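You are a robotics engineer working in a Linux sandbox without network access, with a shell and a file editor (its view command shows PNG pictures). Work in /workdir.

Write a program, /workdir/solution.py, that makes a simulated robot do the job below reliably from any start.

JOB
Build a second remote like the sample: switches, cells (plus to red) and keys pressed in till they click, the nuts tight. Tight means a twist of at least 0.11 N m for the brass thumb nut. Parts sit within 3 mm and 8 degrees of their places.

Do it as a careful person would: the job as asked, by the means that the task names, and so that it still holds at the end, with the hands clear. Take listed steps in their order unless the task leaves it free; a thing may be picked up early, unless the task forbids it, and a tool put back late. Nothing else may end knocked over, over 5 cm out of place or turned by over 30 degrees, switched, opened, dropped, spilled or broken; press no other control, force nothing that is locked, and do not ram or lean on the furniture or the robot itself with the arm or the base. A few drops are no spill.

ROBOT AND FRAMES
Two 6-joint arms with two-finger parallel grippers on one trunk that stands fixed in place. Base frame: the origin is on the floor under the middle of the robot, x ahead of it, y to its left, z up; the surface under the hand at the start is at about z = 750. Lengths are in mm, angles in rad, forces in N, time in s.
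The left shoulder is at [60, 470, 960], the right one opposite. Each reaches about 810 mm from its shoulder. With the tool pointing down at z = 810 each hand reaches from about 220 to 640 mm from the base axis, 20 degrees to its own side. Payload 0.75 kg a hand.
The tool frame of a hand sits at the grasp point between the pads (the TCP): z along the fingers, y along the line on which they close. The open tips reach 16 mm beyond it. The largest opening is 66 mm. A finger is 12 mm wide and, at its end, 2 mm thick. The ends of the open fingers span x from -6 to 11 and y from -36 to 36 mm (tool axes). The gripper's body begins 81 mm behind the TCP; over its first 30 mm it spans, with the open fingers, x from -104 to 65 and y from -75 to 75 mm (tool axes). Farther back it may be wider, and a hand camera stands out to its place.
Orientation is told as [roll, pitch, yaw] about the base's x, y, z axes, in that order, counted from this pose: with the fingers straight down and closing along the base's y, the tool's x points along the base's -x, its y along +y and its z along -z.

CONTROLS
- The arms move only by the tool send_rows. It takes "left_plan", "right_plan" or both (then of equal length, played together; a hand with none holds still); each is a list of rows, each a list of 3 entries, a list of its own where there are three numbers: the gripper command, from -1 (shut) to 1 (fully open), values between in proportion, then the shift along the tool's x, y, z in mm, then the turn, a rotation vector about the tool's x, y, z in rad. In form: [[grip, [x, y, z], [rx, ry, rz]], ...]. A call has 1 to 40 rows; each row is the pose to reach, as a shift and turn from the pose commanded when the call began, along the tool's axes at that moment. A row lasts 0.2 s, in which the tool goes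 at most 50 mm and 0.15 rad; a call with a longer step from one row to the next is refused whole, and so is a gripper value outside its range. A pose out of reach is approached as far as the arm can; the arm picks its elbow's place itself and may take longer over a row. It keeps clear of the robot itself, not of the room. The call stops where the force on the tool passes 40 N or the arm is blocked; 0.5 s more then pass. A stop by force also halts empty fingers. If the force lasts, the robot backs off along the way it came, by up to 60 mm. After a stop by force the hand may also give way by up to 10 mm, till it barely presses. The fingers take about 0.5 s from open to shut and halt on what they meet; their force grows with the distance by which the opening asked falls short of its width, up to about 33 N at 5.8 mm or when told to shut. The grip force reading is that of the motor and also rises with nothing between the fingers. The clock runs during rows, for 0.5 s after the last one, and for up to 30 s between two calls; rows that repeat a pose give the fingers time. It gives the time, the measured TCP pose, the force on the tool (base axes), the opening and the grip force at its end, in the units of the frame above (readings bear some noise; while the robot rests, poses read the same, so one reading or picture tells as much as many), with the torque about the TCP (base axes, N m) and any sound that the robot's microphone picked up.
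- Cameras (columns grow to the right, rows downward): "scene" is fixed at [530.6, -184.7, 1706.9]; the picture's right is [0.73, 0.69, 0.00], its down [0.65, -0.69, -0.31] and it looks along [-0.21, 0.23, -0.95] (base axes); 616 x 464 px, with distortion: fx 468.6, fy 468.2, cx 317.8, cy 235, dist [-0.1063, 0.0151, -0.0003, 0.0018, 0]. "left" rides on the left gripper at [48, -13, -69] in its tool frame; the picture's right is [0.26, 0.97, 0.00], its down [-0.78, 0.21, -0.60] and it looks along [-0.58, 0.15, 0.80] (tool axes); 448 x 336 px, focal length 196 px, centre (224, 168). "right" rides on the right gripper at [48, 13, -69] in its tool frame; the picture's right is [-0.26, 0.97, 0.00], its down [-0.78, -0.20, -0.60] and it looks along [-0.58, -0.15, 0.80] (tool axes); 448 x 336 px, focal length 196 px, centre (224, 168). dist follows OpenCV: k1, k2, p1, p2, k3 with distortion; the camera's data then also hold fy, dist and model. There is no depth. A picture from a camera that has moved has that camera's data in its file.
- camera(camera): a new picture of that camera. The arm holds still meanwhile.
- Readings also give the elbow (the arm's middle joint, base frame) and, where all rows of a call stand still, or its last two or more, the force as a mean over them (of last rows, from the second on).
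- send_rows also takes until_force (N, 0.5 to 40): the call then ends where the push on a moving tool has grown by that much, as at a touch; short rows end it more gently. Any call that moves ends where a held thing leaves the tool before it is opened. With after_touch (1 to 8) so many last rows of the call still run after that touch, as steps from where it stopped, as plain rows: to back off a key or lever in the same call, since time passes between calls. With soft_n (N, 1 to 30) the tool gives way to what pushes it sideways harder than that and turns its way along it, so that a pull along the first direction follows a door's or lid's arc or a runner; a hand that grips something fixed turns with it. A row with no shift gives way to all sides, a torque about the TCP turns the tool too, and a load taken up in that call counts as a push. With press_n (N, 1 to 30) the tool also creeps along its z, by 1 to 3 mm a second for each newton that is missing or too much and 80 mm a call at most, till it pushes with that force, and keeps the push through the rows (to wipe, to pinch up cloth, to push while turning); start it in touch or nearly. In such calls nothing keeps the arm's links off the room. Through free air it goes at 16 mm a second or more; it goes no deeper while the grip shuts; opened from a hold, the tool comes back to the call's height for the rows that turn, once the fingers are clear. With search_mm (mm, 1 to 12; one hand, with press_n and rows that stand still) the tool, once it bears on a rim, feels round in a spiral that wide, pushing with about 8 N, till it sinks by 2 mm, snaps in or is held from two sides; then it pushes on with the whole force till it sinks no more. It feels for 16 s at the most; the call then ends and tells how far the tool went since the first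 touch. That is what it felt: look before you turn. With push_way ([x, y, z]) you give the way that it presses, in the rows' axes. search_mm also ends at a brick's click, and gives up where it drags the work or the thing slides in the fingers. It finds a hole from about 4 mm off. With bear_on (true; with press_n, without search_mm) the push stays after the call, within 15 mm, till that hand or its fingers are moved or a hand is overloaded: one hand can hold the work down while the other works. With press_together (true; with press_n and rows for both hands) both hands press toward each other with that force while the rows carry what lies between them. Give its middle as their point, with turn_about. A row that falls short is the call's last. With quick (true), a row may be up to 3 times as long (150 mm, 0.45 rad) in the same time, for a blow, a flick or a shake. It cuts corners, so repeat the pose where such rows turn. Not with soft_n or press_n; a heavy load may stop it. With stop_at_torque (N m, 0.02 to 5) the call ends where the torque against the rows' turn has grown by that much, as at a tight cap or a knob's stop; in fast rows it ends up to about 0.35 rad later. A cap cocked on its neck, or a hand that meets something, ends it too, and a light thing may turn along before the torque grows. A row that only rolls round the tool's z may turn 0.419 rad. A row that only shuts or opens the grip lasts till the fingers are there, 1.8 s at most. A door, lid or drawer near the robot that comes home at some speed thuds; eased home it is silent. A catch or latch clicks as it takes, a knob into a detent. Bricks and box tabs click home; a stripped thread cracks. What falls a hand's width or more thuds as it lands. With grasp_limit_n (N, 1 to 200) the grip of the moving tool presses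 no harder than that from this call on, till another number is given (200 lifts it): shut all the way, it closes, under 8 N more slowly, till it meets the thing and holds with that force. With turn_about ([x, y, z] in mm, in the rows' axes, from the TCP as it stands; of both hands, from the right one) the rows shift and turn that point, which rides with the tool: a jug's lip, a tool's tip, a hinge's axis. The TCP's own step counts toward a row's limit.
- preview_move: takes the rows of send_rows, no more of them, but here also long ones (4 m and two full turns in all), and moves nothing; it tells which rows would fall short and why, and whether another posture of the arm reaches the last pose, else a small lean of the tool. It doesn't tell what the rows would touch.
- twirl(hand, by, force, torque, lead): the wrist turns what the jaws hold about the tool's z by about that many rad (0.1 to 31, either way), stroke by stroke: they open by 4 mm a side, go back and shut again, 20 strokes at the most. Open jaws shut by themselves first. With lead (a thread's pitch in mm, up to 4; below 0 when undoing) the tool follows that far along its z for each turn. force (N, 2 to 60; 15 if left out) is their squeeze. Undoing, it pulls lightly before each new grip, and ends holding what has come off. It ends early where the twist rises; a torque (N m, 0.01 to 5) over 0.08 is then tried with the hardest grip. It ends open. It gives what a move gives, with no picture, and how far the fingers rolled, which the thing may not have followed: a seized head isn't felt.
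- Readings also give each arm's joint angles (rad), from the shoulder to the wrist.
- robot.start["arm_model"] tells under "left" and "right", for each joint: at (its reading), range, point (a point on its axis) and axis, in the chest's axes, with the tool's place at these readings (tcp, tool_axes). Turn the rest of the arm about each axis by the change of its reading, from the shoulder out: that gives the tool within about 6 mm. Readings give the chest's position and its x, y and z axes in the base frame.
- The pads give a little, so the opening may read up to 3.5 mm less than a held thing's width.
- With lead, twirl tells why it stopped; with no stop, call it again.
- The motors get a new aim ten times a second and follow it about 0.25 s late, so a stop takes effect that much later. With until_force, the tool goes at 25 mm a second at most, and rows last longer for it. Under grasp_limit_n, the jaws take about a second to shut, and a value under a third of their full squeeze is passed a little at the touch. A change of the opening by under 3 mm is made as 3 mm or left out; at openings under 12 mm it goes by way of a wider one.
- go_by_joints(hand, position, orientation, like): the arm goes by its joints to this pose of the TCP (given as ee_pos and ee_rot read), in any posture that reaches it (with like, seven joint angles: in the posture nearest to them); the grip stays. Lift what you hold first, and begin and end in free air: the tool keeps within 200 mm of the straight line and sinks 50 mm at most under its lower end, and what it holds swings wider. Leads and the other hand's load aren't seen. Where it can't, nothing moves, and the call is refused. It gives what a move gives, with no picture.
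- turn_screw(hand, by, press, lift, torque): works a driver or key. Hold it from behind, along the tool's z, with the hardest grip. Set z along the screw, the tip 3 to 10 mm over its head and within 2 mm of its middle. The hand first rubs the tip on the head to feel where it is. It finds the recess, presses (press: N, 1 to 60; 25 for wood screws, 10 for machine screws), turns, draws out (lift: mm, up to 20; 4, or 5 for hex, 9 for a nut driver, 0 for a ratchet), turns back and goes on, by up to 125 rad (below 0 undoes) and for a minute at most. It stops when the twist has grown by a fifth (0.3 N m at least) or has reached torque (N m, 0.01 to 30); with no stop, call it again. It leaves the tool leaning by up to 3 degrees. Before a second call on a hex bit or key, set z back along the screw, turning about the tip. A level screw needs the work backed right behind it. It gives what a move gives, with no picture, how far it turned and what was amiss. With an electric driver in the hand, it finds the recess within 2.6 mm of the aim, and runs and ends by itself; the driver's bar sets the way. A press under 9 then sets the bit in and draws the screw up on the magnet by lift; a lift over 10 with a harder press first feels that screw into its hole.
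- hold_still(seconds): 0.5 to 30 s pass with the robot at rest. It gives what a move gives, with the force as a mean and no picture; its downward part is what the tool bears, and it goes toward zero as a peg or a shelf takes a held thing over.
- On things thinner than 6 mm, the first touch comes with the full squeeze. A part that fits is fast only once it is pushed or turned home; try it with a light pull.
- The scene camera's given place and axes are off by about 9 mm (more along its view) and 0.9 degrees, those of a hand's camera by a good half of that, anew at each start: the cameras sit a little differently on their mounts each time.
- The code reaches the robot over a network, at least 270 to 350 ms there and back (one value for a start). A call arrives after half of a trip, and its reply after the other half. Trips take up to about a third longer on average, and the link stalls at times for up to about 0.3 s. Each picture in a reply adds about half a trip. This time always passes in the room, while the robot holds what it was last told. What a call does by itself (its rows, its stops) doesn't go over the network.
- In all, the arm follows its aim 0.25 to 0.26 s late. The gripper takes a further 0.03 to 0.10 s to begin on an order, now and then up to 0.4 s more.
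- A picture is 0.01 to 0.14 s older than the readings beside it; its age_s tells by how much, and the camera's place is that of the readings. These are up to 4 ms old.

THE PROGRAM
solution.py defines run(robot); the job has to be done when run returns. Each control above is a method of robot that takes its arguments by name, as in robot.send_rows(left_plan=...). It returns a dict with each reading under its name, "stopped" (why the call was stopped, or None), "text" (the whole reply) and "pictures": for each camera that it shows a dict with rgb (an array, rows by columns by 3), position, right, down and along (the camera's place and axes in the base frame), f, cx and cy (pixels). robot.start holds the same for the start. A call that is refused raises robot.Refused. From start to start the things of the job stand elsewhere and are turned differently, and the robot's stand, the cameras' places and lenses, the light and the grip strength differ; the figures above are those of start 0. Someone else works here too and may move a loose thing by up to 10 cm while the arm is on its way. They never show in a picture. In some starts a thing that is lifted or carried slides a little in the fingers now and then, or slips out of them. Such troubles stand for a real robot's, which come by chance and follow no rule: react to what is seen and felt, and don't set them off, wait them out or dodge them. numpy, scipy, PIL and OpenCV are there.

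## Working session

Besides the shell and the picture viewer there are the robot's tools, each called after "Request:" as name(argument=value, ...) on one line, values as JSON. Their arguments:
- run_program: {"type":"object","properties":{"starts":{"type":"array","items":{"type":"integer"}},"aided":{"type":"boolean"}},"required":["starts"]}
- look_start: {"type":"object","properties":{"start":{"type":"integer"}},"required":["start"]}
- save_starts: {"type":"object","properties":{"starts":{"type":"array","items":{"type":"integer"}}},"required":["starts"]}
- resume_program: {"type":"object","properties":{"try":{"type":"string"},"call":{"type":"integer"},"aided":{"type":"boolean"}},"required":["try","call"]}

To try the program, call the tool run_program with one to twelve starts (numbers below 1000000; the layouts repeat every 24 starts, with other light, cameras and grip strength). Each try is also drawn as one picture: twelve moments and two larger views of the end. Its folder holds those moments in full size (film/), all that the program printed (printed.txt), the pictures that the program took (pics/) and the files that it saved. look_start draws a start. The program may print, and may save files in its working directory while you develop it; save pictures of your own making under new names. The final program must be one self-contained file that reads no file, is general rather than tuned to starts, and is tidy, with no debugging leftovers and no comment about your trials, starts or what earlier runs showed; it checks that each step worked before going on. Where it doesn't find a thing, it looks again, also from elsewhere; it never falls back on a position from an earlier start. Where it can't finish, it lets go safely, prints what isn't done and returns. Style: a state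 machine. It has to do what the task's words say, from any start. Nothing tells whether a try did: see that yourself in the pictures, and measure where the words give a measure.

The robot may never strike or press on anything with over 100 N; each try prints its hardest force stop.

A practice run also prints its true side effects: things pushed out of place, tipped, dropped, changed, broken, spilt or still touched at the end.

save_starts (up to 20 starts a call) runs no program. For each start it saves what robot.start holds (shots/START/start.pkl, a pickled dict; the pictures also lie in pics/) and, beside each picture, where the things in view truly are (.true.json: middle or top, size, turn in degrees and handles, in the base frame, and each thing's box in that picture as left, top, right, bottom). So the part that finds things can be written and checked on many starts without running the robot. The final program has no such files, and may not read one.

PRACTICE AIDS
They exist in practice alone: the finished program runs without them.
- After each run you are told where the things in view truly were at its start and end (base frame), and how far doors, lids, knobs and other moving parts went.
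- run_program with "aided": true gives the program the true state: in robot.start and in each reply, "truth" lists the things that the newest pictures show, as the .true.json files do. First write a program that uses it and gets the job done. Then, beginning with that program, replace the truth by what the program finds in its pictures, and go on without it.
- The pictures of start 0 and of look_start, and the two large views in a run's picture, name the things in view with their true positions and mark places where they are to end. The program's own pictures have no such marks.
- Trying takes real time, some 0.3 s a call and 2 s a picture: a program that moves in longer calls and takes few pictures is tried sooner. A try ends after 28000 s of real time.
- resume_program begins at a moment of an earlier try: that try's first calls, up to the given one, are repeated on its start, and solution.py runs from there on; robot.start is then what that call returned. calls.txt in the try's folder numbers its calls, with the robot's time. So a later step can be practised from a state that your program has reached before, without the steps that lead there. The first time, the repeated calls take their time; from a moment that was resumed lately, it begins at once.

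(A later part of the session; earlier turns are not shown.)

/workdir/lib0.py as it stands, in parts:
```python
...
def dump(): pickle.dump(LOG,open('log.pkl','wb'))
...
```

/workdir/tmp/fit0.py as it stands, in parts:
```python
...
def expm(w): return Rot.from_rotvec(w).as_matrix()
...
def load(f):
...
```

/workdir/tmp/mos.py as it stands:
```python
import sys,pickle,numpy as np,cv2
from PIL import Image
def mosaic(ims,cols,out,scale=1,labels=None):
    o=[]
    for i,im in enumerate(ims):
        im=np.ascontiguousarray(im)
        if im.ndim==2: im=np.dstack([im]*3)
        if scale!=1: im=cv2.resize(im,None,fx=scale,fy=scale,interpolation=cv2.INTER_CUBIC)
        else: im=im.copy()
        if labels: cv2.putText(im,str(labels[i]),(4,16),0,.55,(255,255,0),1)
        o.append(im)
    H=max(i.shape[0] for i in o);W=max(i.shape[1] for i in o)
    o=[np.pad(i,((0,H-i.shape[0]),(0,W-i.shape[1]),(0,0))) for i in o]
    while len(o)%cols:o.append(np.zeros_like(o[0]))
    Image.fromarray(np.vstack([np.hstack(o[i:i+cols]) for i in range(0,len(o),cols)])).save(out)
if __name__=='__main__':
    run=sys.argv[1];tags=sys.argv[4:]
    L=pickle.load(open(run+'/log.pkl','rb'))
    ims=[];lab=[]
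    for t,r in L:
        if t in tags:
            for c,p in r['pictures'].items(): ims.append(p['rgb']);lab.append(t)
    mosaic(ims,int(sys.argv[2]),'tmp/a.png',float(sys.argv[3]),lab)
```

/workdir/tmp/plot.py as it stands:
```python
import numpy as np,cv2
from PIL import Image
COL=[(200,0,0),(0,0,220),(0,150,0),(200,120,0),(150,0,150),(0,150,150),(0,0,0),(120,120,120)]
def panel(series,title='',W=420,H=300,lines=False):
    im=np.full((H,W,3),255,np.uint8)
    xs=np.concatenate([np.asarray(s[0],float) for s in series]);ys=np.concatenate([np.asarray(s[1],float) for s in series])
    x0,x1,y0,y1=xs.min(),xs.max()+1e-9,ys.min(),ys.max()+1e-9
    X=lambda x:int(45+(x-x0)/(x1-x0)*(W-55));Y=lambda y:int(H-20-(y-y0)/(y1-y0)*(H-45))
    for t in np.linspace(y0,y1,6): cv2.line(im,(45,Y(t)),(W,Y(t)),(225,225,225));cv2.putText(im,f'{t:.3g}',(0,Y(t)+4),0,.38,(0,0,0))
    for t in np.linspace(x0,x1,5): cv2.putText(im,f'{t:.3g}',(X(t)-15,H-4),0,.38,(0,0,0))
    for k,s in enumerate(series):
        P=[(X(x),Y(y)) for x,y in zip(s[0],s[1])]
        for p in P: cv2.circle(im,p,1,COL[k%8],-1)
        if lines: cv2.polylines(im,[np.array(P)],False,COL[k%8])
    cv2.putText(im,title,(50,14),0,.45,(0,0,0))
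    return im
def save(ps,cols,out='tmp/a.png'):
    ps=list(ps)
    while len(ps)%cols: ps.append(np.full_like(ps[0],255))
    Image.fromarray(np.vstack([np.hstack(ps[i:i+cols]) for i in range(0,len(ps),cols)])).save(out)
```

View /workdir/tmp/b.png

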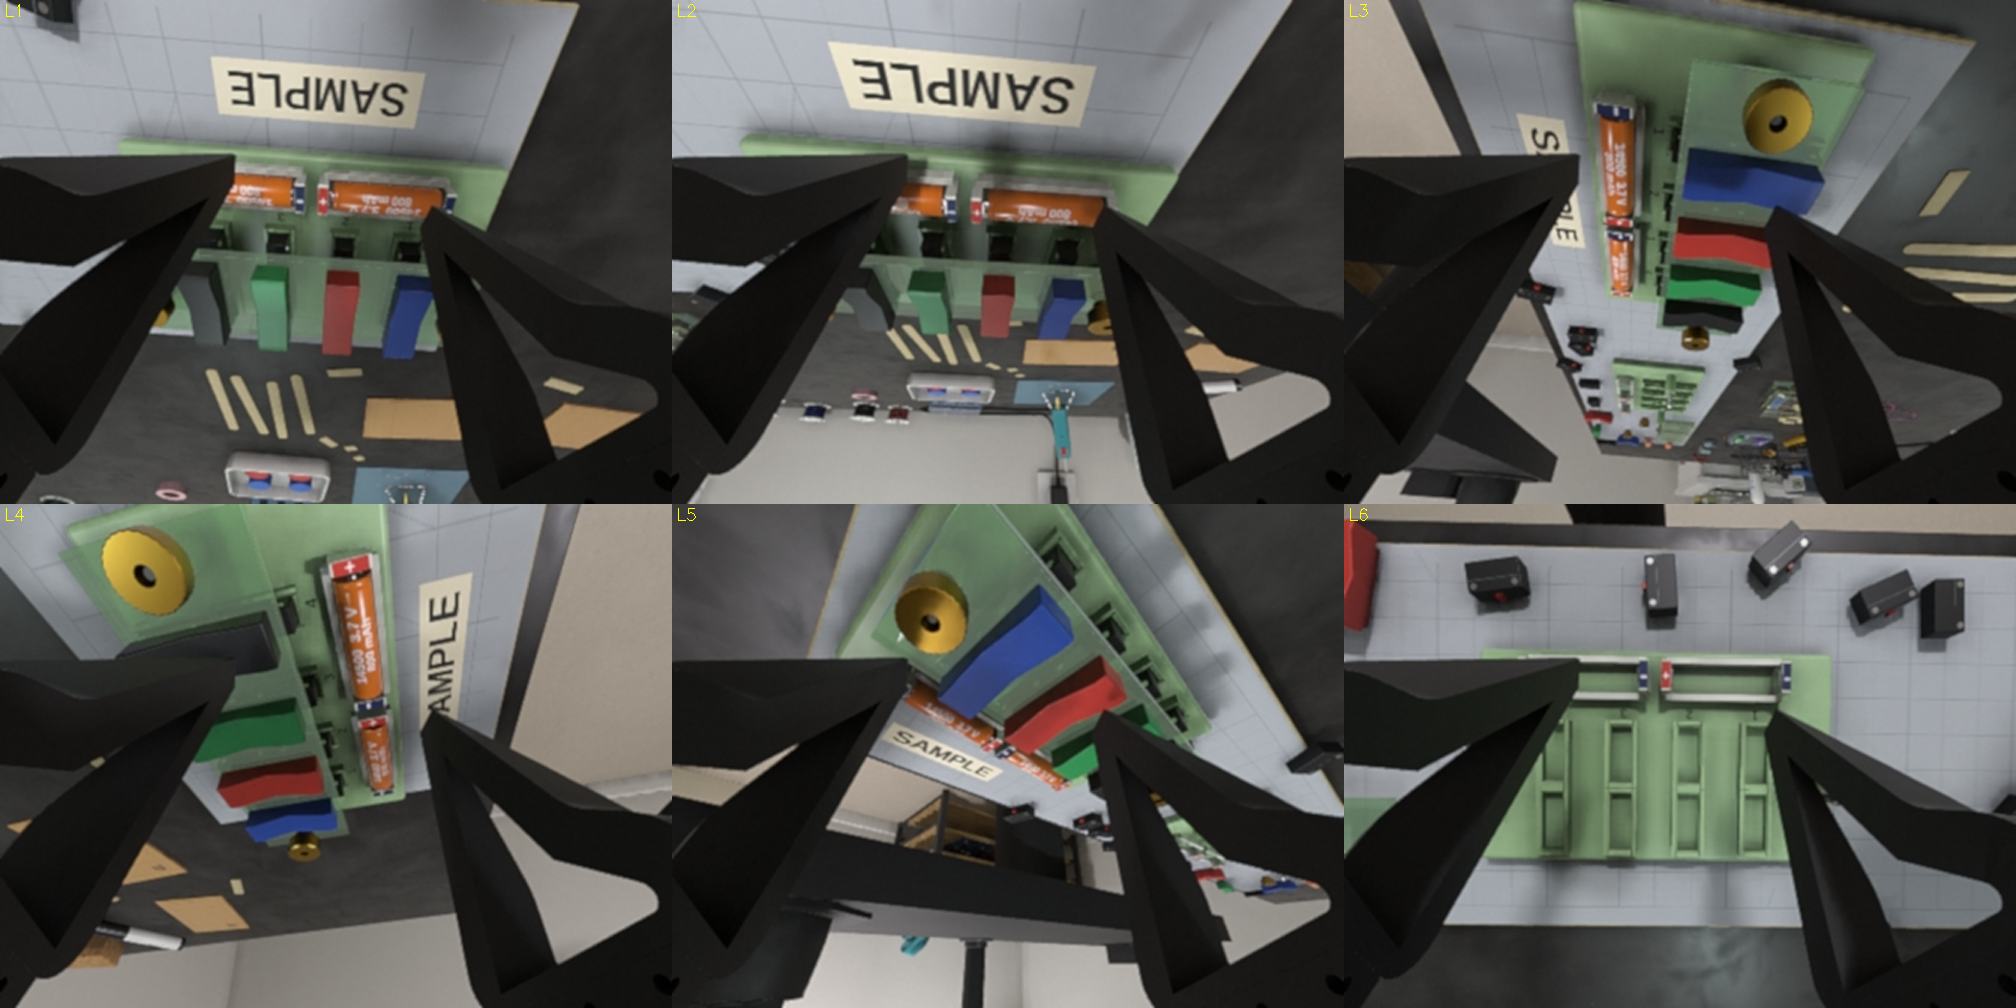

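View /workdir/tmp/a.png

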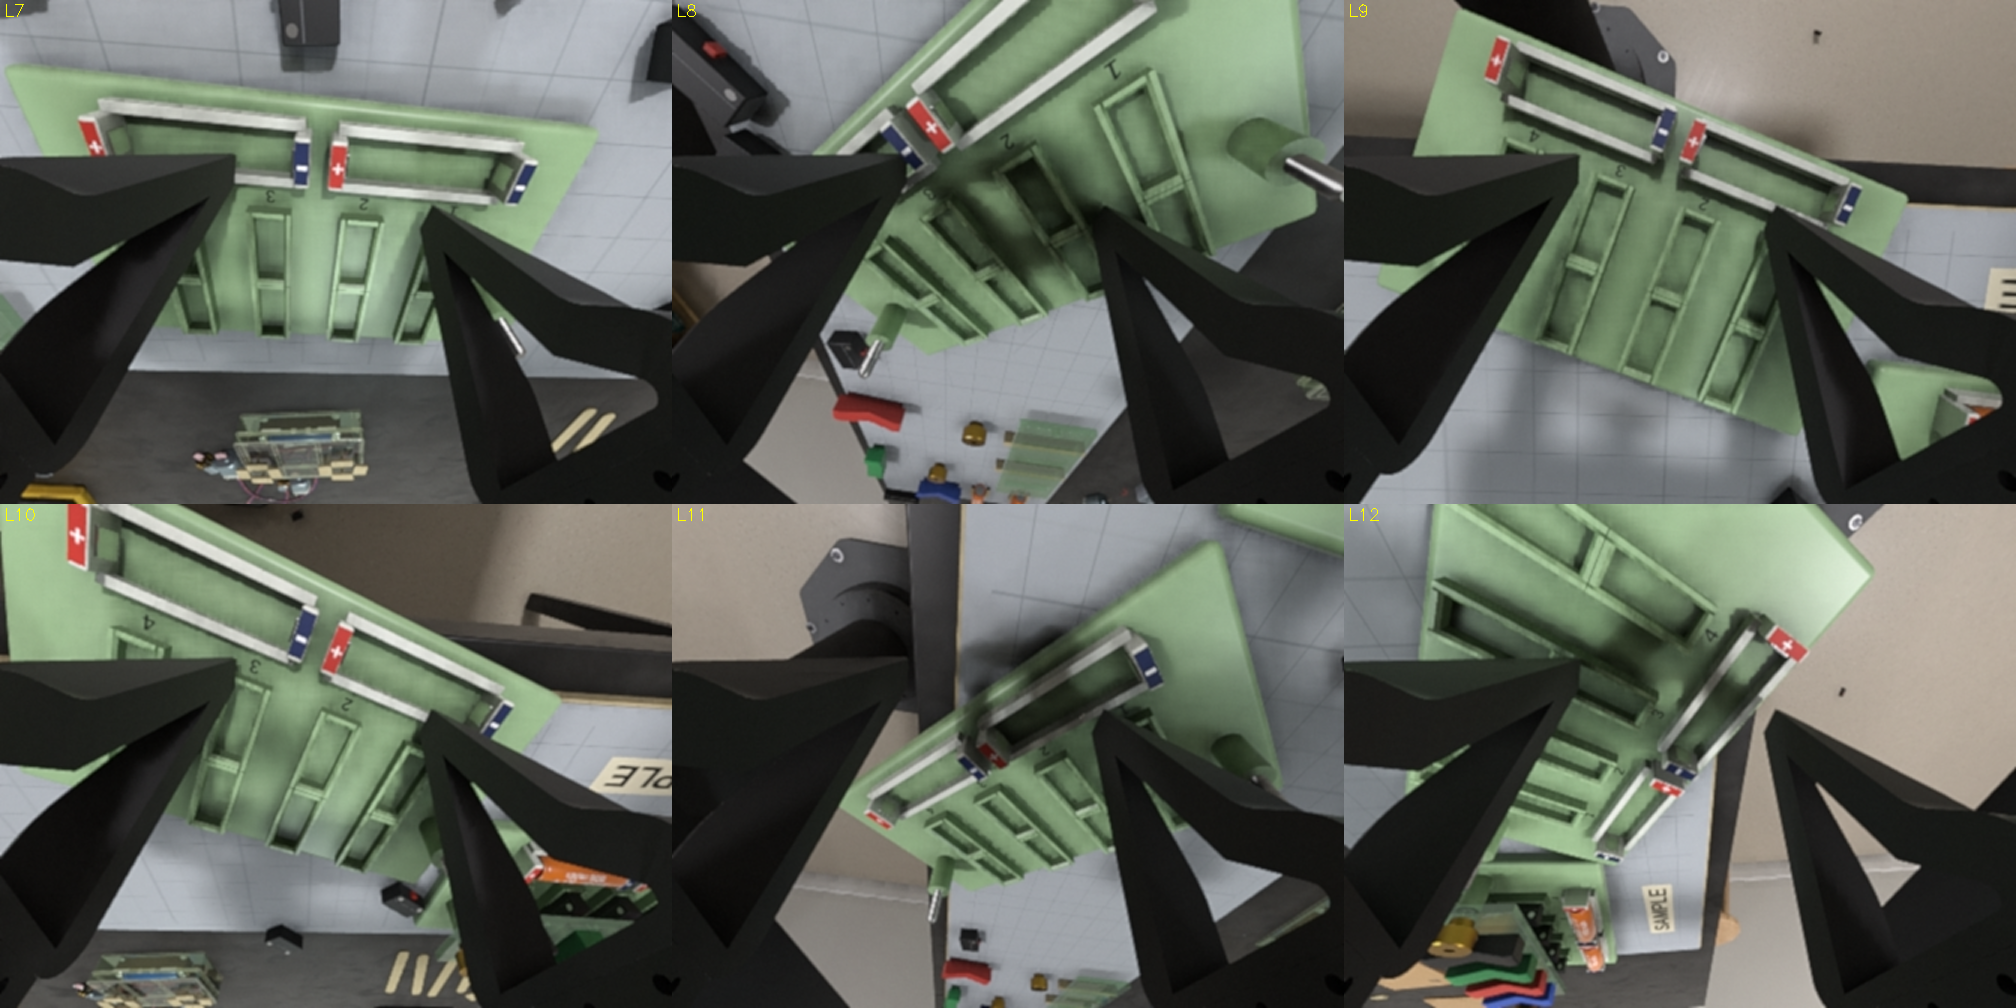

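```bash
cd /workdir && python3 - <<'E'
import pickle,sys,numpy as np,cv2
sys.path.insert(0,'tmp')
from mos import mosaic
L=pickle.load(open('runs/005_start8/log.pkl','rb'))
ims=[];lab=[]
last=None
for t,r in L:
    if t=='move': last=r
    if t.startswith('g'):
        p=r['pictures']['left'];im=(255*(p['rgb']/255.)**.55).astype(np.uint8);ims.append(im);lab.append(t+' %.1f'%last['left_grip_width'])
print(lab)
mosaic([ims[i] for i in (0,2,4,6)],2,'tmp/a.png',2,[lab[i] for i in (0,2,4,6)])
E
```

```text
['g1 66.0', 'g0.6 53.0', 'g0.2 40.0', 'g-0.2 26.0', 'g-0.6 13.0', 'g-0.8 6.0', 'g-1 0.0']
```

View /workdir/tmp/a.png

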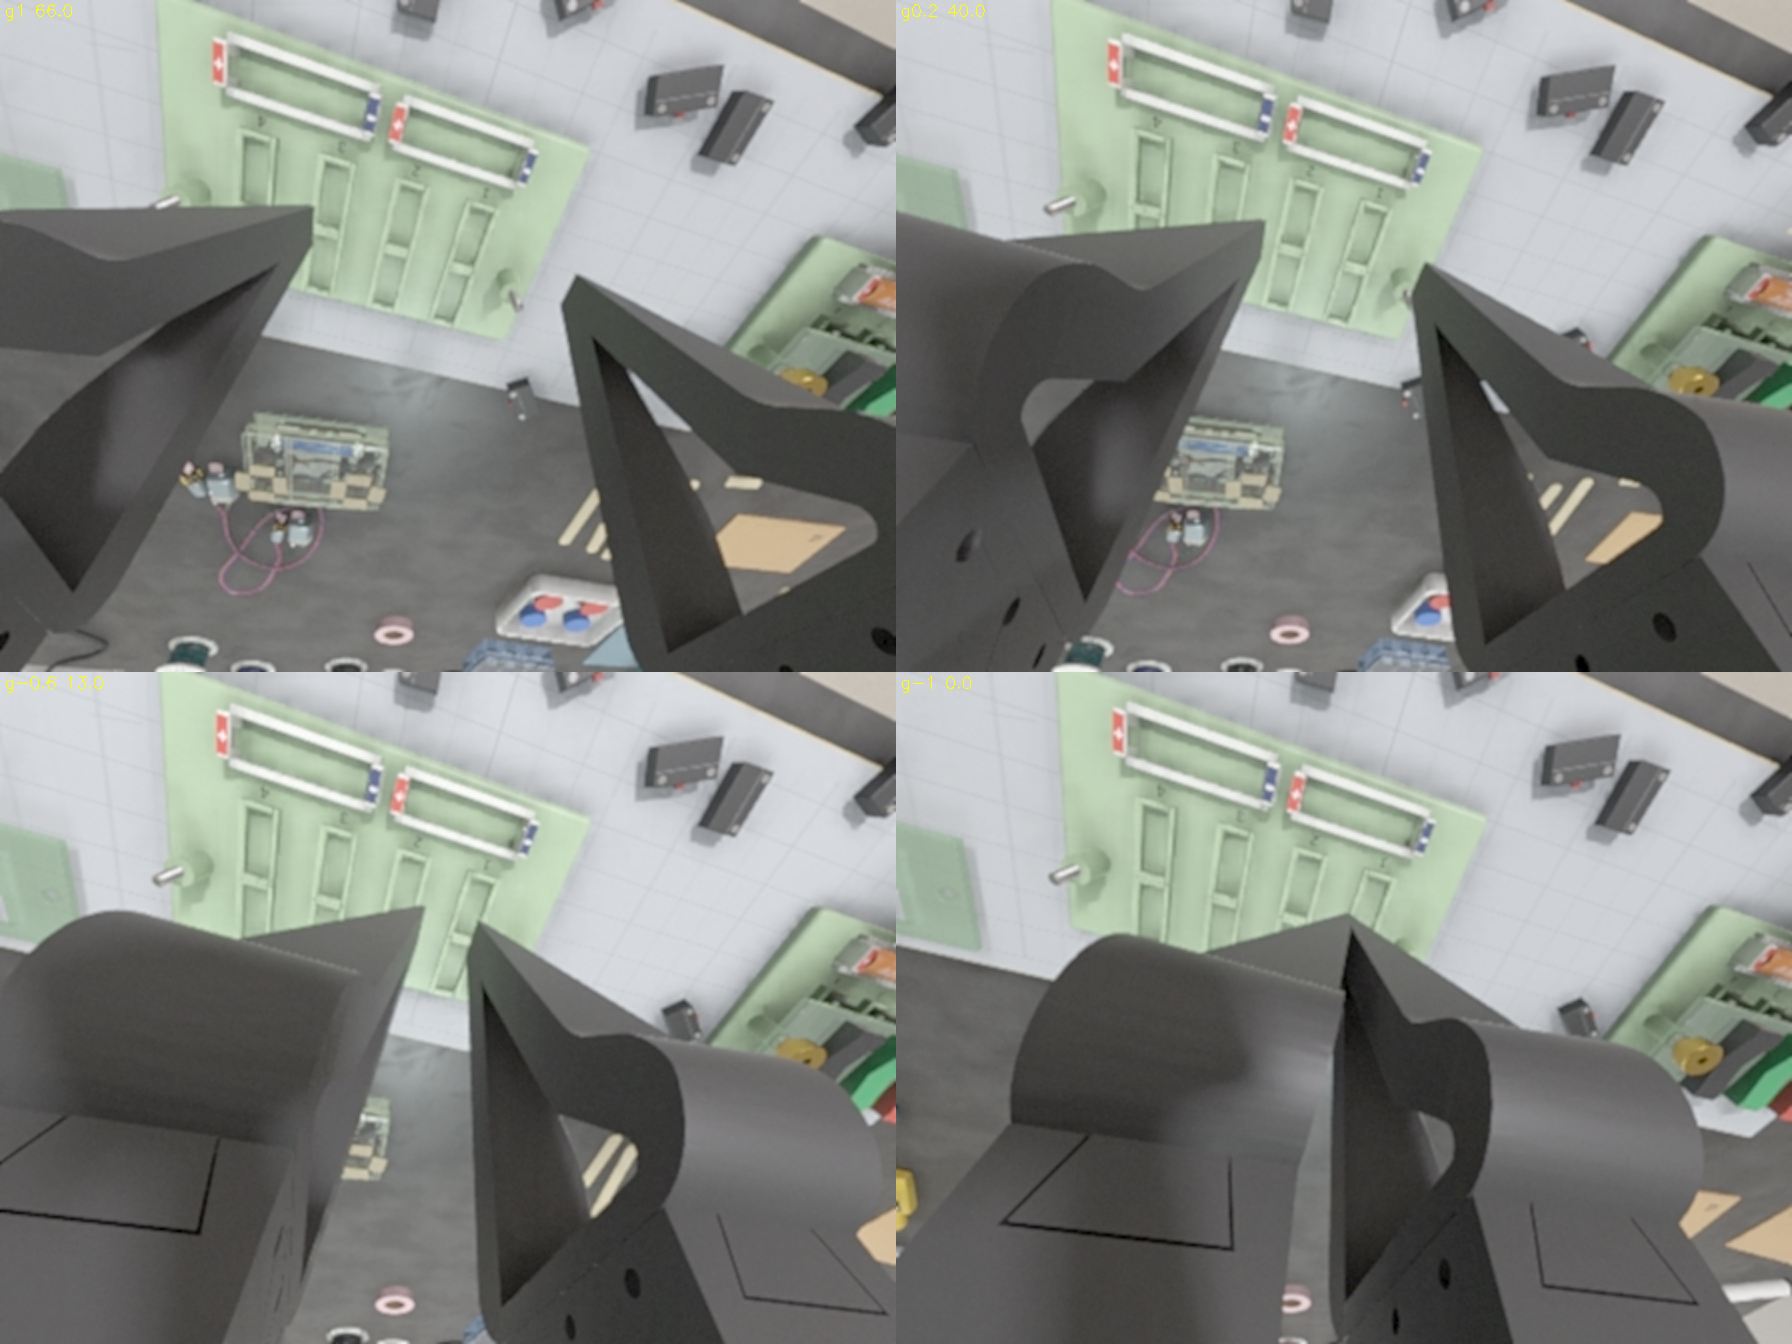

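```bash
cd /workdir && cat > tmp/fing.py <<'E'
from fit0 import *
from scipy.optimize import least_squares
# gather pictures
sets=[]
def nominal(h):
    s=1 if h=='left' else -1
    al=np.array([-.577,.153*s,.802]);ri=np.array([.258*s,.966,0]);al/=np.linalg.norm(al);ri-=al*(ri@al);ri/=np.linalg.norm(ri)
    return np.array([48,-13*s,-69.5]),np.c_[ri,np.cross(al,ri),al]
for f in sorted(glob.glob('runs/006_*/log.pkl')):
    L=pickle.load(open(f,'rb'))
    for h in('left','right'):
        ims=[r['pictures'][h]['rgb'] for t,r in L if t=='pic' and h in r['pictures']]
        p=[r['pictures'][h] for t,r in L if t=='pic' and h in r['pictures']][0]
        sets.append(dict(h=h,f=f,pics=[(66,i) for i in ims[::2]],foc=p['f']))
for f in sorted(glob.glob('runs/005_*/log.pkl')):
    L=pickle.load(open(f,'rb'))
    sets.append(dict(h='left',f=f,pics=[(33*(1+float(t[1:])),r['pictures']['left']['rgb']) for t,r in L if t.startswith('g') and float(t[1:])>-.7],foc=195.6))
def segs(G,w):
    # G: A(3) B(3) d1(2) d3(2)
    out=[]
    for s in(-1,1):
        m=np.array([1,s,1.]);o=np.array([0,w/2,0])
        A=G[:3]+o;B=G[3:6]+o;A2=G[10:13]+o
        d1=np.r_[G[6:8],-1];d3=np.r_[G[8:10],-1]
        out+=[((A2+d1*2)*m,(A2+d1*(30 if w>50 else 14))*m,s),((B+(A-B)*.2)*m,(B+(A-B)*.8)*m,-s),((B+d3*3)*m,(B+d3*48)*m,-s)]
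    return out
def proj(P,p,R,f=195.6):
    c=(P-p)@R;return c[...,:2]/c[...,2:]*f+[224,168]
def pose(S,x):
    p,R=nominal(S['h']);return p+x[:3],expm(x[3:])@R
def meas(S,G,x,rng):
    p,R=pose(S,x);out=[]
    for w,rgb in S['pics']:
        g=rgb.astype(np.float32).mean(2)
        for k,(a,b,s) in enumerate(segs(G,w)):
            ua,ub=proj(a,p,R),proj(b,p,R);l=np.linalg.norm(ub-ua);t=(ub-ua)/l;n=np.array([-t[1],t[0]])
            cen=proj(np.array([5,np.sign(a[1])*(w/2+3),-8.]),p,R)
            if (cen-ua)@n>0:n=-n
            u=ua+np.linspace(0,1,max(3,int(l/3)))[:,None]*(ub-ua)
            ss=np.arange(-rng-3,rng+3.01,.5)
            pts=(u[:,None]+ss[None,:,None]*n-.5).astype(np.float32)
            pr=cv2.remap(g,pts[...,0],pts[...,1],cv2.INTER_CUBIC,borderMode=cv2.BORDER_REPLICATE)
            d=pr[:,8:-4]-pr[:,4:-8];ok=(pr[:,:-12]<70)&(pr[:,12:]>pr[:,:-12]+25)&(abs(pr[:,12:]-pr[:,10:-2])<.12*(pr[:,12:]-pr[:,:-12]))
            i=np.argmax((d*ok)[:,1:-1],1)+1;a_=np.arange(len(i));r0,r1,r2=d[a_,i-1],d[a_,i],d[a_,i+1]
            off=ss[6:-6][i]+.5*np.clip((r0-r2)/(2*(r0-2*r1+r2)-1e-9),-.5,.5)
            m=ok[a_,i]&(r1>15)&(r1>=r0)&(r1>=r2)&(u[:,0]>5)&(u[:,0]<443)
            for uu,rr in zip((u+off[:,None]*n)[m],r1[m]): out.append((w,k,*uu,min(1,rr/60)))
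    return np.array(out)
def resid(S,G,x):
    p,R=pose(S,x);M=S['M'];r=np.zeros(len(M))
    for w in np.unique(M[:,0]):
        for k,(a,b,s) in enumerate(segs(G,w)):
            m=(M[:,0]==w)&(M[:,1]==k)
            ua,ub=proj(a,p,R),proj(b,p,R);t=(ub-ua)/np.linalg.norm(ub-ua)
            r[m]=(M[m,2:4]-ua)@[-t[1],t[0]]
    return r
if __name__=='__main__':
    G=np.array([6,0,16,-6,0,16,.3,.4,0,.05,6,1,16.])
    p,R=nominal('left')
    for a,b,s in segs(G,66): print(proj(a,p,R)*2,proj(b,p,R)*2)
    # hand-picked initial lines for 005_start8
    S=[s for s in sets if '005_start8' in s['f']][0]
    pts=[(66,0,310,206),(66,0,20,210),(66,1,310,206),(66,1,313,240),(66,2,313,240),(66,2,130,552),(66,3,578,274),(66,3,780,388),(66,4,578,274),(66,4,562,305),(66,5,562,305),(66,5,628,620),
     (39.6,0,1262-896,220),(39.6,0,1020-896,240),(39.6,2,1262-896,255),(39.6,2,1112-896,570),(39.6,3,1426-896,264),(39.6,3,1640-896,386),(39.6,5,1413-896,293),(39.6,5,1456-896,630),(39.6,1,366,220),(39.6,4,530,264),(39.6,4,517,293),
     (13.2,0,422,906-672),(13.2,0,250,937-672),(13.2,3,481,920-672),(13.2,3,655,1035-672),(13.2,5,467,952-672),(13.2,5,478,1290-672)]
    S['M']=np.array([(w,k,u/2,v/2,1) for w,k,u,v in pts])
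    G0=G.copy()
    r=least_squares(lambda z:np.r_[resid(S,z[:13],z[13:]),z[13:16]/4,z[16:]/.01,(z[:6]-G0[:6])/.3,(z[6:10]-G0[6:10])/1,(z[10:13]-G0[10:13])/1],np.r_[G,np.zeros(6)])
    print(r.x,r.fun[:len(pts)]);G=r.x[:13];S['x']=r.x[13:]
    rs=np.random.default_rng(0)
    for T in sets:
        best=None
        for tr in range(1 if 'x' in T else 3):
            x=T.get('x',np.r_[rs.normal(0,3,3)*(tr>0),0,0,0])
            for rng in ((4,2) if 'x' in T else (22,12,6,3)):
                T['M']=meas(T,G,x,rng)
                x=least_squares(lambda z:np.r_[resid(T,G,z)*T['M'][:,4],z[:3]/1,z[3:]/.003],x,loss='cauchy',f_scale=rng/4).x
            sc=(abs(resid(T,G,x))<1).sum()
            if best is None or sc>best[0]:best=(sc,x)
        T['x']=x=best[1];T['M']=meas(T,G,x,3);print(T['f'],T['h'],best[0],len(T['M']),x[:3],x[3:]*1000)
    pickle.dump((G,sets),open('tmp/fing.pkl','wb'))
E
OMP_NUM_THREADS=1 python3 tmp/fing.py
```

```text
[306.56 236.42] [178.35 239.78]
[314.45 273.61] [316.32 246.82]
[309.8  287.95] [207.72 436.3 ]
[589.85 304.62] [709.7  361.06]
[563.94 330.29] [575.86 308.5 ]
[563.27 344.04] [635.47 503.98]
[ 6.    0.27 16.   -5.82  0.1  16.05  0.17  0.55 -0.33  0.1   4.49  0.74 15.6  -6.8   2.57 -3.1   0.01 -0.01 -0.01] [-0.65  0.98 -0.76  1.53  0.09 -2.14 -0.09  1.32 -0.85 -0.34 -0.68 -0.71  0.04  0.33 -0.01  1.78  0.97 -0.64 -1.23 -1.1  -1.72  0.07  0.2   0.34 -0.37 -0.62  0.8  -0.15  1.19]
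runs/006_start24/log.pkl left 1614 1660 [-1.28 -0.22  1.93] [-15.5  -28.09  -5.05]
runs/006_start24/log.pkl right 767 818 [-6.71 -1.92 10.9 ] [ 12.73 -10.09   9.37]
runs/006_start25/log.pkl left 1444 1504 [ 0.69 -0.29 -7.48] [ -4.28 -26.61   3.64]
runs/006_start25/log.pkl right 428 500 [-5.69 -1.9   1.51] [ 0.25 -0.42 26.97]
runs/006_start26/log.pkl left 1502 1637 [-6.66  0.58 -0.87] [ -4.06 -16.29  -0.91]
runs/006_start26/log.pkl right 658 665 [ 2.13 -0.01 -2.57] [  2.84 -10.33 -10.29]
runs/006_start27/log.pkl left 1767 1892 [-7.28 -0.21  5.28] [  3.08 -16.76   6.18]
runs/006_start27/log.pkl right 731 872 [-20.45  21.41  39.93] [133.48  -6.03 313.3 ]
runs/006_start28/log.pkl left 1463 1556 [-7.72 -5.88 -1.74] [ -5.53 -12.12   2.63]
runs/006_start28/log.pkl right 562 924 [-11.76 -10.71  10.81] [-28.26   0.58 -15.26]
runs/006_start30/log.pkl left 1446 1519 [ 3.39 -0.42 -0.02] [  1.6  -22.55   8.51]
runs/006_start30/log.pkl right 796 840 [-5.85  4.15  3.5 ] [  7.11 -26.73  -0.36]
runs/006_start37/log.pkl left 1650 1775 [-4.99  3.47  5.49] [-14.33 -21.18  -9.59]
runs/006_start37/log.pkl right 712 750 [-5.24  2.94  0.36] [ 11.56 -17.82   4.65]
runs/006_start38/log.pkl left 1659 1730 [-4.71 -0.14  0.55] [  2.01 -18.74  -1.04]
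runs/006_start38/log.pkl right 476 495 [-0.53  5.25 -1.47] [ 10.73 -29.15   4.12]
runs/005_start32/log.pkl left 333 395 [-9.58  4.05  7.06] [20.14 -9.25  7.23]
runs/005_start8/log.pkl left 345 387 [-6.5   3.27 -6.1 ] [13.89 -0.16  0.91]
```

```bash
cd /workdir && cat > tmp/fing2.py <<'E'
from fing import *
G,sets=pickle.load(open('tmp/fing.pkl','rb'))
sets=[s for s in sets if not('27' in s['f'] and s['h']=='right') and not ('28' in s['f'] and s['h']=='right')]
G0=G.copy();G0[:6]=[6,0,16,-6,0,16]
for it in range(3):
    for S in sets:
        M=meas(S,G,S['x'],3 if it==0 else 2);S['M']=M[::3] if '006' in S['f'] else M
    def F(z):
        G=z[:13];X=z[13:].reshape(-1,6)
        r=[resid(S,G,x)*S['M'][:,4] for S,x in zip(sets,X)]
        return np.r_[np.concatenate(r)/.5,(X[:,:3]/4).ravel(),(X[:,3:]/.008).ravel(),(G[:6]-G0[:6])/np.array([3,3,3,.1,3,.1]),(G[6:]-G0[6:])/3]
    r=least_squares(F,np.r_[G,np.concatenate([S['x'] for S in sets])],loss='soft_l1',x_scale='jac',max_nfev=15)
    G=r.x[:13]
    for S,x in zip(sets,r.x[13:].reshape(-1,6)): S['x']=x
    print(G)
for S in sets:
    r=resid(S,G,S['x']);print(S['f'],S['h'],S['x'][:3],S['x'][3:]*1000,np.median(abs(r)).round(2),np.array([np.median(r[S['M'][:,1]==k]) for k in range(6)]))
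print(np.mean([S['x'] for S in sets],0))
pickle.dump((G,sets),open('tmp/fing2.pkl','wb'))
ims=[]
for S,i in((sets[-1],0),(sets[-1],4),(sets[1],3),(sets[2],3)):
    w,rgb=S['pics'][i];im=cv2.resize((255*(rgb/255.)**.55).astype(np.uint8)[70:270,90:390],None,fx=3,fy=3,interpolation=cv2.INTER_CUBIC);p,R=pose(S,S['x'])
    for a,b,s in segs(G,w): cv2.line(im,tuple(((proj(a,p,R)-[90,70])*3).astype(int)),tuple(((proj(b,p,R)-[90,70])*3).astype(int)),(255,0,0),1)
    ims.append(im)
mosaic(ims,2,'tmp/a.png')
E
time OMP_NUM_THREADS=1 python3 tmp/fing2.py
```

```text
[ 6.02  0.1  15.95 -5.23 -0.04 15.74  0.22  0.41 -0.35  0.1   4.36  2.26 15.98]
[ 6.    0.07 16.18 -5.97 -0.04 15.99  0.21  0.41 -0.35  0.1   3.68  2.3  16.01]
[ 6.    0.1  16.19 -5.97 -0.04 15.99  0.21  0.41 -0.35  0.1   3.71  2.21 15.99]
runs/006_start24/log.pkl left [-3.46  0.42  2.24] [-12.11  -5.37  -1.24] 0.09 [-0.    0.08  0.    0.06 -0.12  0.03]
runs/006_start24/log.pkl right [-8.15 -2.74 12.35] [2.13 0.96 6.72] 0.08 [ 0.06 -0.12 -0.02 -0.03  0.07  0.01]
runs/006_start25/log.pkl left [-1.48 -0.03 -6.66] [-2.91 -8.16  3.9 ] 0.07 [-0.01  0.01  0.    0.04 -0.06 -0.01]
runs/006_start25/log.pkl right [-7.73 -2.38  6.42] [13.56  3.17 25.42] 0.15 [ 0.05 -0.59 -0.1  -0.06   nan  0.48]
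runs/006_start26/log.pkl left [-8.23  1.09  0.41] [-0.25 -3.88  0.64] 0.08 [ 0.01 -0.1  -0.02 -0.02  0.1   0.03]
runs/006_start26/log.pkl right [ 0.08 -0.91 -2.23] [ -4.26   8.95 -13.85] 0.08 [ 0.01  0.02 -0.   -0.   -0.01  0.01]
runs/006_start27/log.pkl left [-8.93  0.35  6.32] [ 8.47 -1.43  7.58] 0.08 [ 0.01 -0.03 -0.    0.   -0.06  0.01]
runs/006_start28/log.pkl left [-9.2  -5.18 -0.28] [ 0.74 -1.24  3.71] 0.07 [ 0.   -0.04  0.01  0.    0.09 -0.01]
runs/006_start30/log.pkl left [0.98 0.2  0.15] [ 6.87  1.78 10.22] 0.09 [-0.02 -0.01  0.    0.01  0.02  0.01]
runs/006_start30/log.pkl right [-7.92  3.07  3.52] [ 1.15 -2.64 -7.8 ] 0.08 [-0.02  0.04  0.01  0.02 -0.04  0.01]
runs/006_start37/log.pkl left [-6.8   4.04  6.49] [-9.27 -3.79 -7.32] 0.09 [-0.   -0.11 -0.02 -0.01  0.02  0.01]
runs/006_start37/log.pkl right [-7.2   1.85  0.83] [ 4.82  2.45 -1.8 ] 0.1 [ 0.03 -0.2  -0.04  0.01  0.05 -0.  ]
runs/006_start38/log.pkl left [-6.54  0.23  1.51] [ 4.77 -2.2  -0.42] 0.11 [-0.01  0.14  0.    0.04 -0.26 -0.02]
runs/006_start38/log.pkl right [-2.86  4.83 -0.61] [ 5.71 -7.56  5.6 ] 0.09 [-0.06  0.13  0.05 -0.03 -0.04 -0.02]
runs/005_start32/log.pkl left [-10.88   3.07   8.38] [ 8.34 -0.7   2.53] 0.2 [ 0.06  0.12 -0.03  0.02  0.11 -0.01]
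runs/005_start8/log.pkl left [-7.79  2.52 -4.42] [ 4.57  5.72 -2.14] 0.2 [ 0.04  0.03  0.04  0.04 -0.2  -0.08]
[-6.01  0.65  2.15  0.   -0.    0.  ]
numpy/_core/fromnumeric.py:3860: RuntimeWarning: Mean of empty slice.
  return _methods._mean(a, axis=axis, dtype=dtype,
numpy/_core/_methods.py:144: RuntimeWarning: invalid value encountered in scalar divide
  ret = ret.dtype.type(ret / rcount)

real	0m22.322s
user	0m21.580s
sys	0m0.421s
```

View /workdir/tmp/a.png

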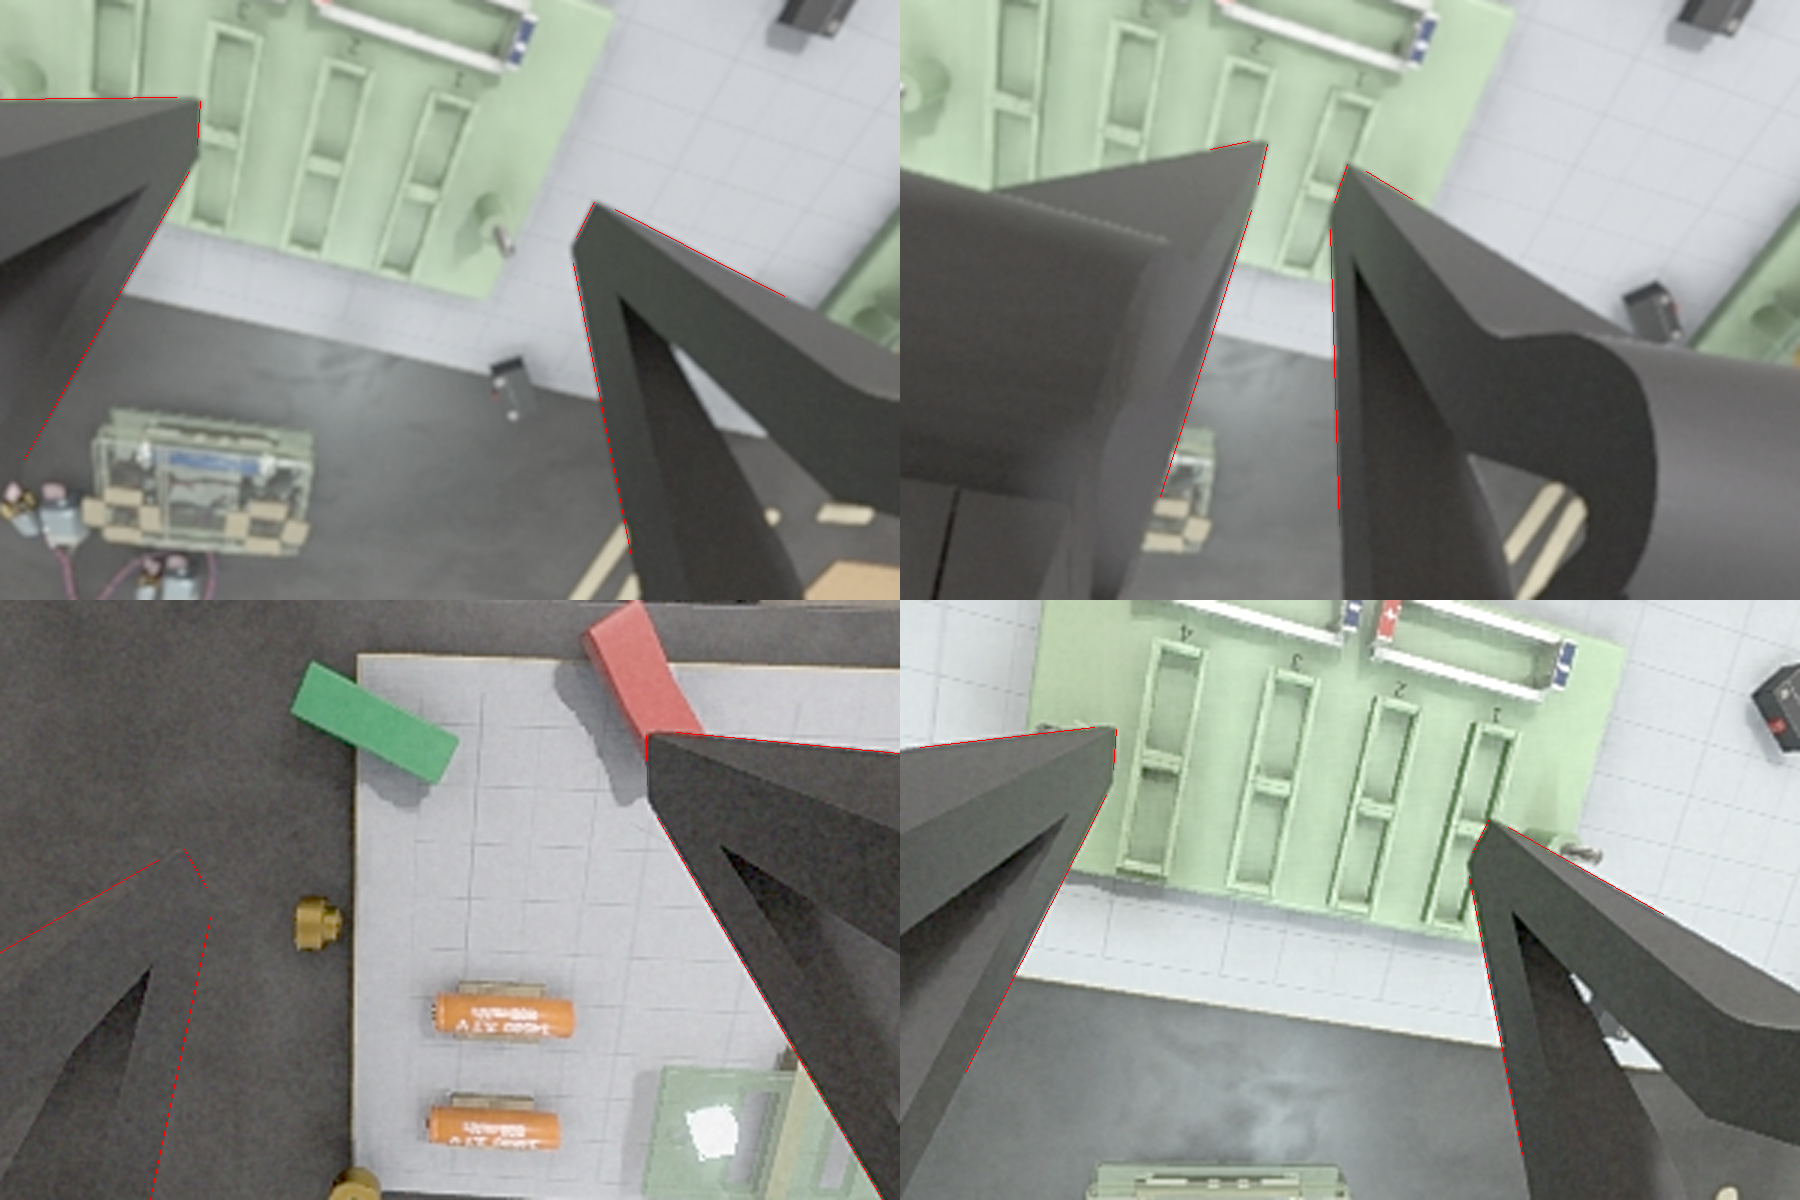

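```bash
cd /workdir && cat tmp/fit3.py; time OMP_NUM_THREADS=1 python3 tmp/fit3.py | tail -50
```

```text
from fit0 import *
from plot import *
ALL=pickle.load(open('tmp/poses2.pkl','rb'))
def frames(h,q):
    s=-1 if h=='left' else 1
    p0=np.array([60,-470.*s,960]);R=rz(s*q[0]);O=[p0,p0];A=[np.array([0,0,s*1.]),R[:,1]]
    R=R@ry(q[1]);p=p0+R@[59.55,0,300];O.append(p);A.append(R[:,1]);R=R@ry(q[2]);p=p+R@[0,0,300]
    O+=[p]*3;A.append(s*R[:,2]);R=R@rz(s*q[3]);A.append(R[:,1]);R=R@ry(q[4]);A.append(s*R[:,2]);R=R@rz(s*q[5])
    return np.array(O),np.array(A),p+R@[0,0,200],R
if __name__=='__main__':
  ps=[]
  for f in sorted(set(a['f'] for a in ALL)):
    for h in('left','right'):
        D=[a for a in ALL if a['f']==f and a['h']==h and a['sc']>150]
        X=[];Y=[];W=[];DQ=[];LV=[]
        for a in D:
            O,A,p,R=frames(h,a['q'])
            y=np.r_[a['p']-a['p0'],Rot.from_matrix(a['R']@a['R0'].T).as_rotvec()]
            J=np.vstack([np.cross(A,a['p0']-O).T,A.T])
            com=p-R@[20,0,110]
            lev=-np.cross(A,com-O)[:,2]/300
            Mo=np.zeros((6,6));Mo[:3,:3]=R;Mo[3:,3:]=R
            sg=np.clip((a['q']-a['qc']-[0,.026*lev[1]*.6,.006,0,0,0])/.002,-1,1)
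            X.append(np.c_[Mo,J,J*lev,J*sg,np.r_[np.eye(3),np.zeros((3,3))],np.r_[a['p0']-a['m'],0,0,0]]);Y.append(y);DQ.append(np.linalg.solve(J,y));LV.append(lev)
        X=np.array(X);Y=np.array(Y);w=np.array([1,1,1,200,200,200.])/.5
        pr=np.r_[[4]*3,[.01]*3,[.02]*6,[.03]*6,[.01]*6,[.5]*3,.005]
        k=np.ones(len(D))
        for it in range(8):
            Xw=(X*w[None,:,None]*k[:,None,None]).reshape(-1,X.shape[2]);c=np.linalg.solve(Xw.T@Xw+np.diag(1/pr**2),Xw.T@(Y*w*k[:,None]).ravel())
            r=Y-X@c;k=1/np.sqrt(1+(((r*w)**2).sum(1)/16)**2)
        print(f[9:16],h[0],len(D),'res',np.median(np.abs(r),0)*1.5*[1,1,1,1e3,1e3,1e3],'mount',c[:3],np.round(c[3:6]*1e3),'off',np.round(c[6:12]*1e3),'flex',np.round(c[13:18]*1e3),'lash',np.round(c[18:24]*1e3),np.round(c[-1]*1e3,1))
        if len(ps)<12 and h=='left':
            DQ=np.array(DQ)*1e3;LV=np.array(LV);g=k>.2
            for j in range(6): ps.append(panel([(LV[g,j] if j else np.array([a['q'][0] for a in D])[g],DQ[g,j])],f'j{j}',300,260))
  save(ps,6)
start24 l 40 res [0.54 0.27 0.39 2.27 3.48 1.33] mount [ 1.12 -0.26  1.14] [-13.  -4.  -2.] off [  6.   6.   3. -19.  11.   6.] flex [ -2.  -9.  -2. -10.  -7.] lash [-0. -0.  0. -0.  0. -1.] 4.3
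start24 r 19 res [0.38 0.36 0.22 1.97 1.96 1.36] mount [-3.3  -2.08 11.09] [ 2.  2. 10.] off [ -3.   3. -13.   4.   2.  40.] flex [ -3.  18. -17. -33.  -4.] lash [-0.  0. -0.  0.  0.  0.] 1.2
start25 l 30 res [1.39 2.28 0.44 2.98 3.52 1.86] mount [ 1.73 -0.26 -5.32] [-4. -9. 18.] off [ 25. -23.  23. -36. -44. -71.] flex [ 6. -2. 12. -7.  3.] lash [-1. -1. -0. -0.  0.  1.] 3.6
start25 r 6 res [0.42 0.48 0.31 1.85 0.86 1.74] mount [-2.14 -4.36  5.45] [ 9.  1. -7.] off [  6.  30.   4. -47.  17. -34.] flex [ -5. -14.   9.  -4.  -2.] lash [-0. -0. -1.  1. -3.  7.] -0.6
start26 l 40 res [0.47 0.41 0.29 1.54 3.37 0.93] mount [-3.54  0.98  0.14] [ 1. -2.  6.] off [-18.  -4.  -5.  57. -30. -33.] flex [ -1.  11.  -4. -14.  -6.] lash [-0.  0.  0.  0.  0.  0.] 4.8
start26 r 22 res [0.6  0.46 0.31 1.73 2.62 0.96] mount [ 5.06  0.14 -2.49] [-4.  6. -2.] off [  9.   3.  -2. -31.  -2.  -8.] flex [ -1.   2. -13.  -1.   4.] lash [-0.  0. -0.  0. -0. -1.] 3.9
start27 l 40 res [0.4  0.51 0.39 1.41 3.17 1.42] mount [-4.29  0.31  6.33] [11.  1.  5.] off [-13.  -6.   6.  54. -26. -12.] flex [ -0.  -3.   3.   0. -20.] lash [-0. -0.  1. -0.  0.  0.] 4.6
start27 r 6 res [0.24 0.31 0.58 2.36 1.06 3.92] mount [-4.91  1.38 -1.71] [ 17.   1. -11.] off [ 19.  22. -12. -86.  17. -41.] flex [-10.   4.   2. -23.  -4.] lash [-0. -6.  0. -1.  1. -3.] -10.2
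start28 l 38 res [0.56 0.74 0.6  2.15 2.57 1.94] mount [-4.7  -5.75 -0.23] [ 1.  2. -8.] off [ -5.  -6.  13.  34. -12.  41.] flex [  1. -11.  -2. -12.  -5.] lash [-0.  0. -0.  0. -0. -0.] 4.8
start28 r 15 res [2.35 2.11 2.34 1.95 4.01 2.25] mount [ 0.06 -3.1   4.06] [-1. -8.  7.] off [ 10.  24.  11. -42. -44.  22.] flex [-9.  0. 16. 19. -0.] lash [ 2. -1. -3.  0. -1.  1.] 1.2
start30 l 40 res [0.8  0.31 0.47 1.26 2.8  0.63] mount [ 5.78 -0.86 -0.29] [ 7.  1. -2.] off [ 19.  10.  -9. -66.  14.  11.] flex [-0. -1. -5. -4. -6.] lash [-0.  0. -0.  0. -0. -0.] 3.3
start30 r 21 res [0.42 0.41 0.45 2.9  2.33 1.01] mount [-3.06  3.69  3.03] [-0. -4.  1.] off [ 11.  -5.   5. -29. -11.   8.] flex [ 3.  1.  3.  6. -5.] lash [-0. -0. -0. -1. -0. -1.] 2.9
start37 l 39 res [0.67 0.33 0.92 2.27 4.31 1.26] mount [-1.99  4.2   5.23] [-9. -0. -2.] off [-17.  -3.   7.  58.   3.   9.] flex [  0.  -2.  -2. -20.  -4.] lash [-0.  1.  0. -0. -1. -0.] 5.1
start37 r 20 res [0.59 0.57 0.78 1.95 2.76 1.07] mount [-2.03  2.58  1.33] [ 6.  2. -2.] off [  1.  -6.   5.   6. -16.  -8.] flex [-1.  3. 12. -3. -7.] lash [ 0.  0. -0.  1.  0. -0.] 2.5
start38 l 40 res [0.7  0.31 0.46 1.6  2.79 0.96] mount [-2.46  0.29  1.45] [ 5. -0. 11.] off [ 17.   2.   3. -50.   9. -48.] flex [ 1. -4.  9.  3.  4.] lash [ 0. -0. -0.  0.  0. -0.] 5.3
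start38 r 9 res [0.48 0.27 0.12 0.52 0.92 0.2 ] mount [ 0.81  5.02 -1.84] [ 5. -5. 13.] off [-17.   5.  -1.  36.  14.  60.] flex [ -5.   2.   1. -12.   2.] lash [ 1. -0. -0.  1. -0.  0.] 0.9
real	0m0.594s
user	0m0.506s
sys	0m0.062s
```

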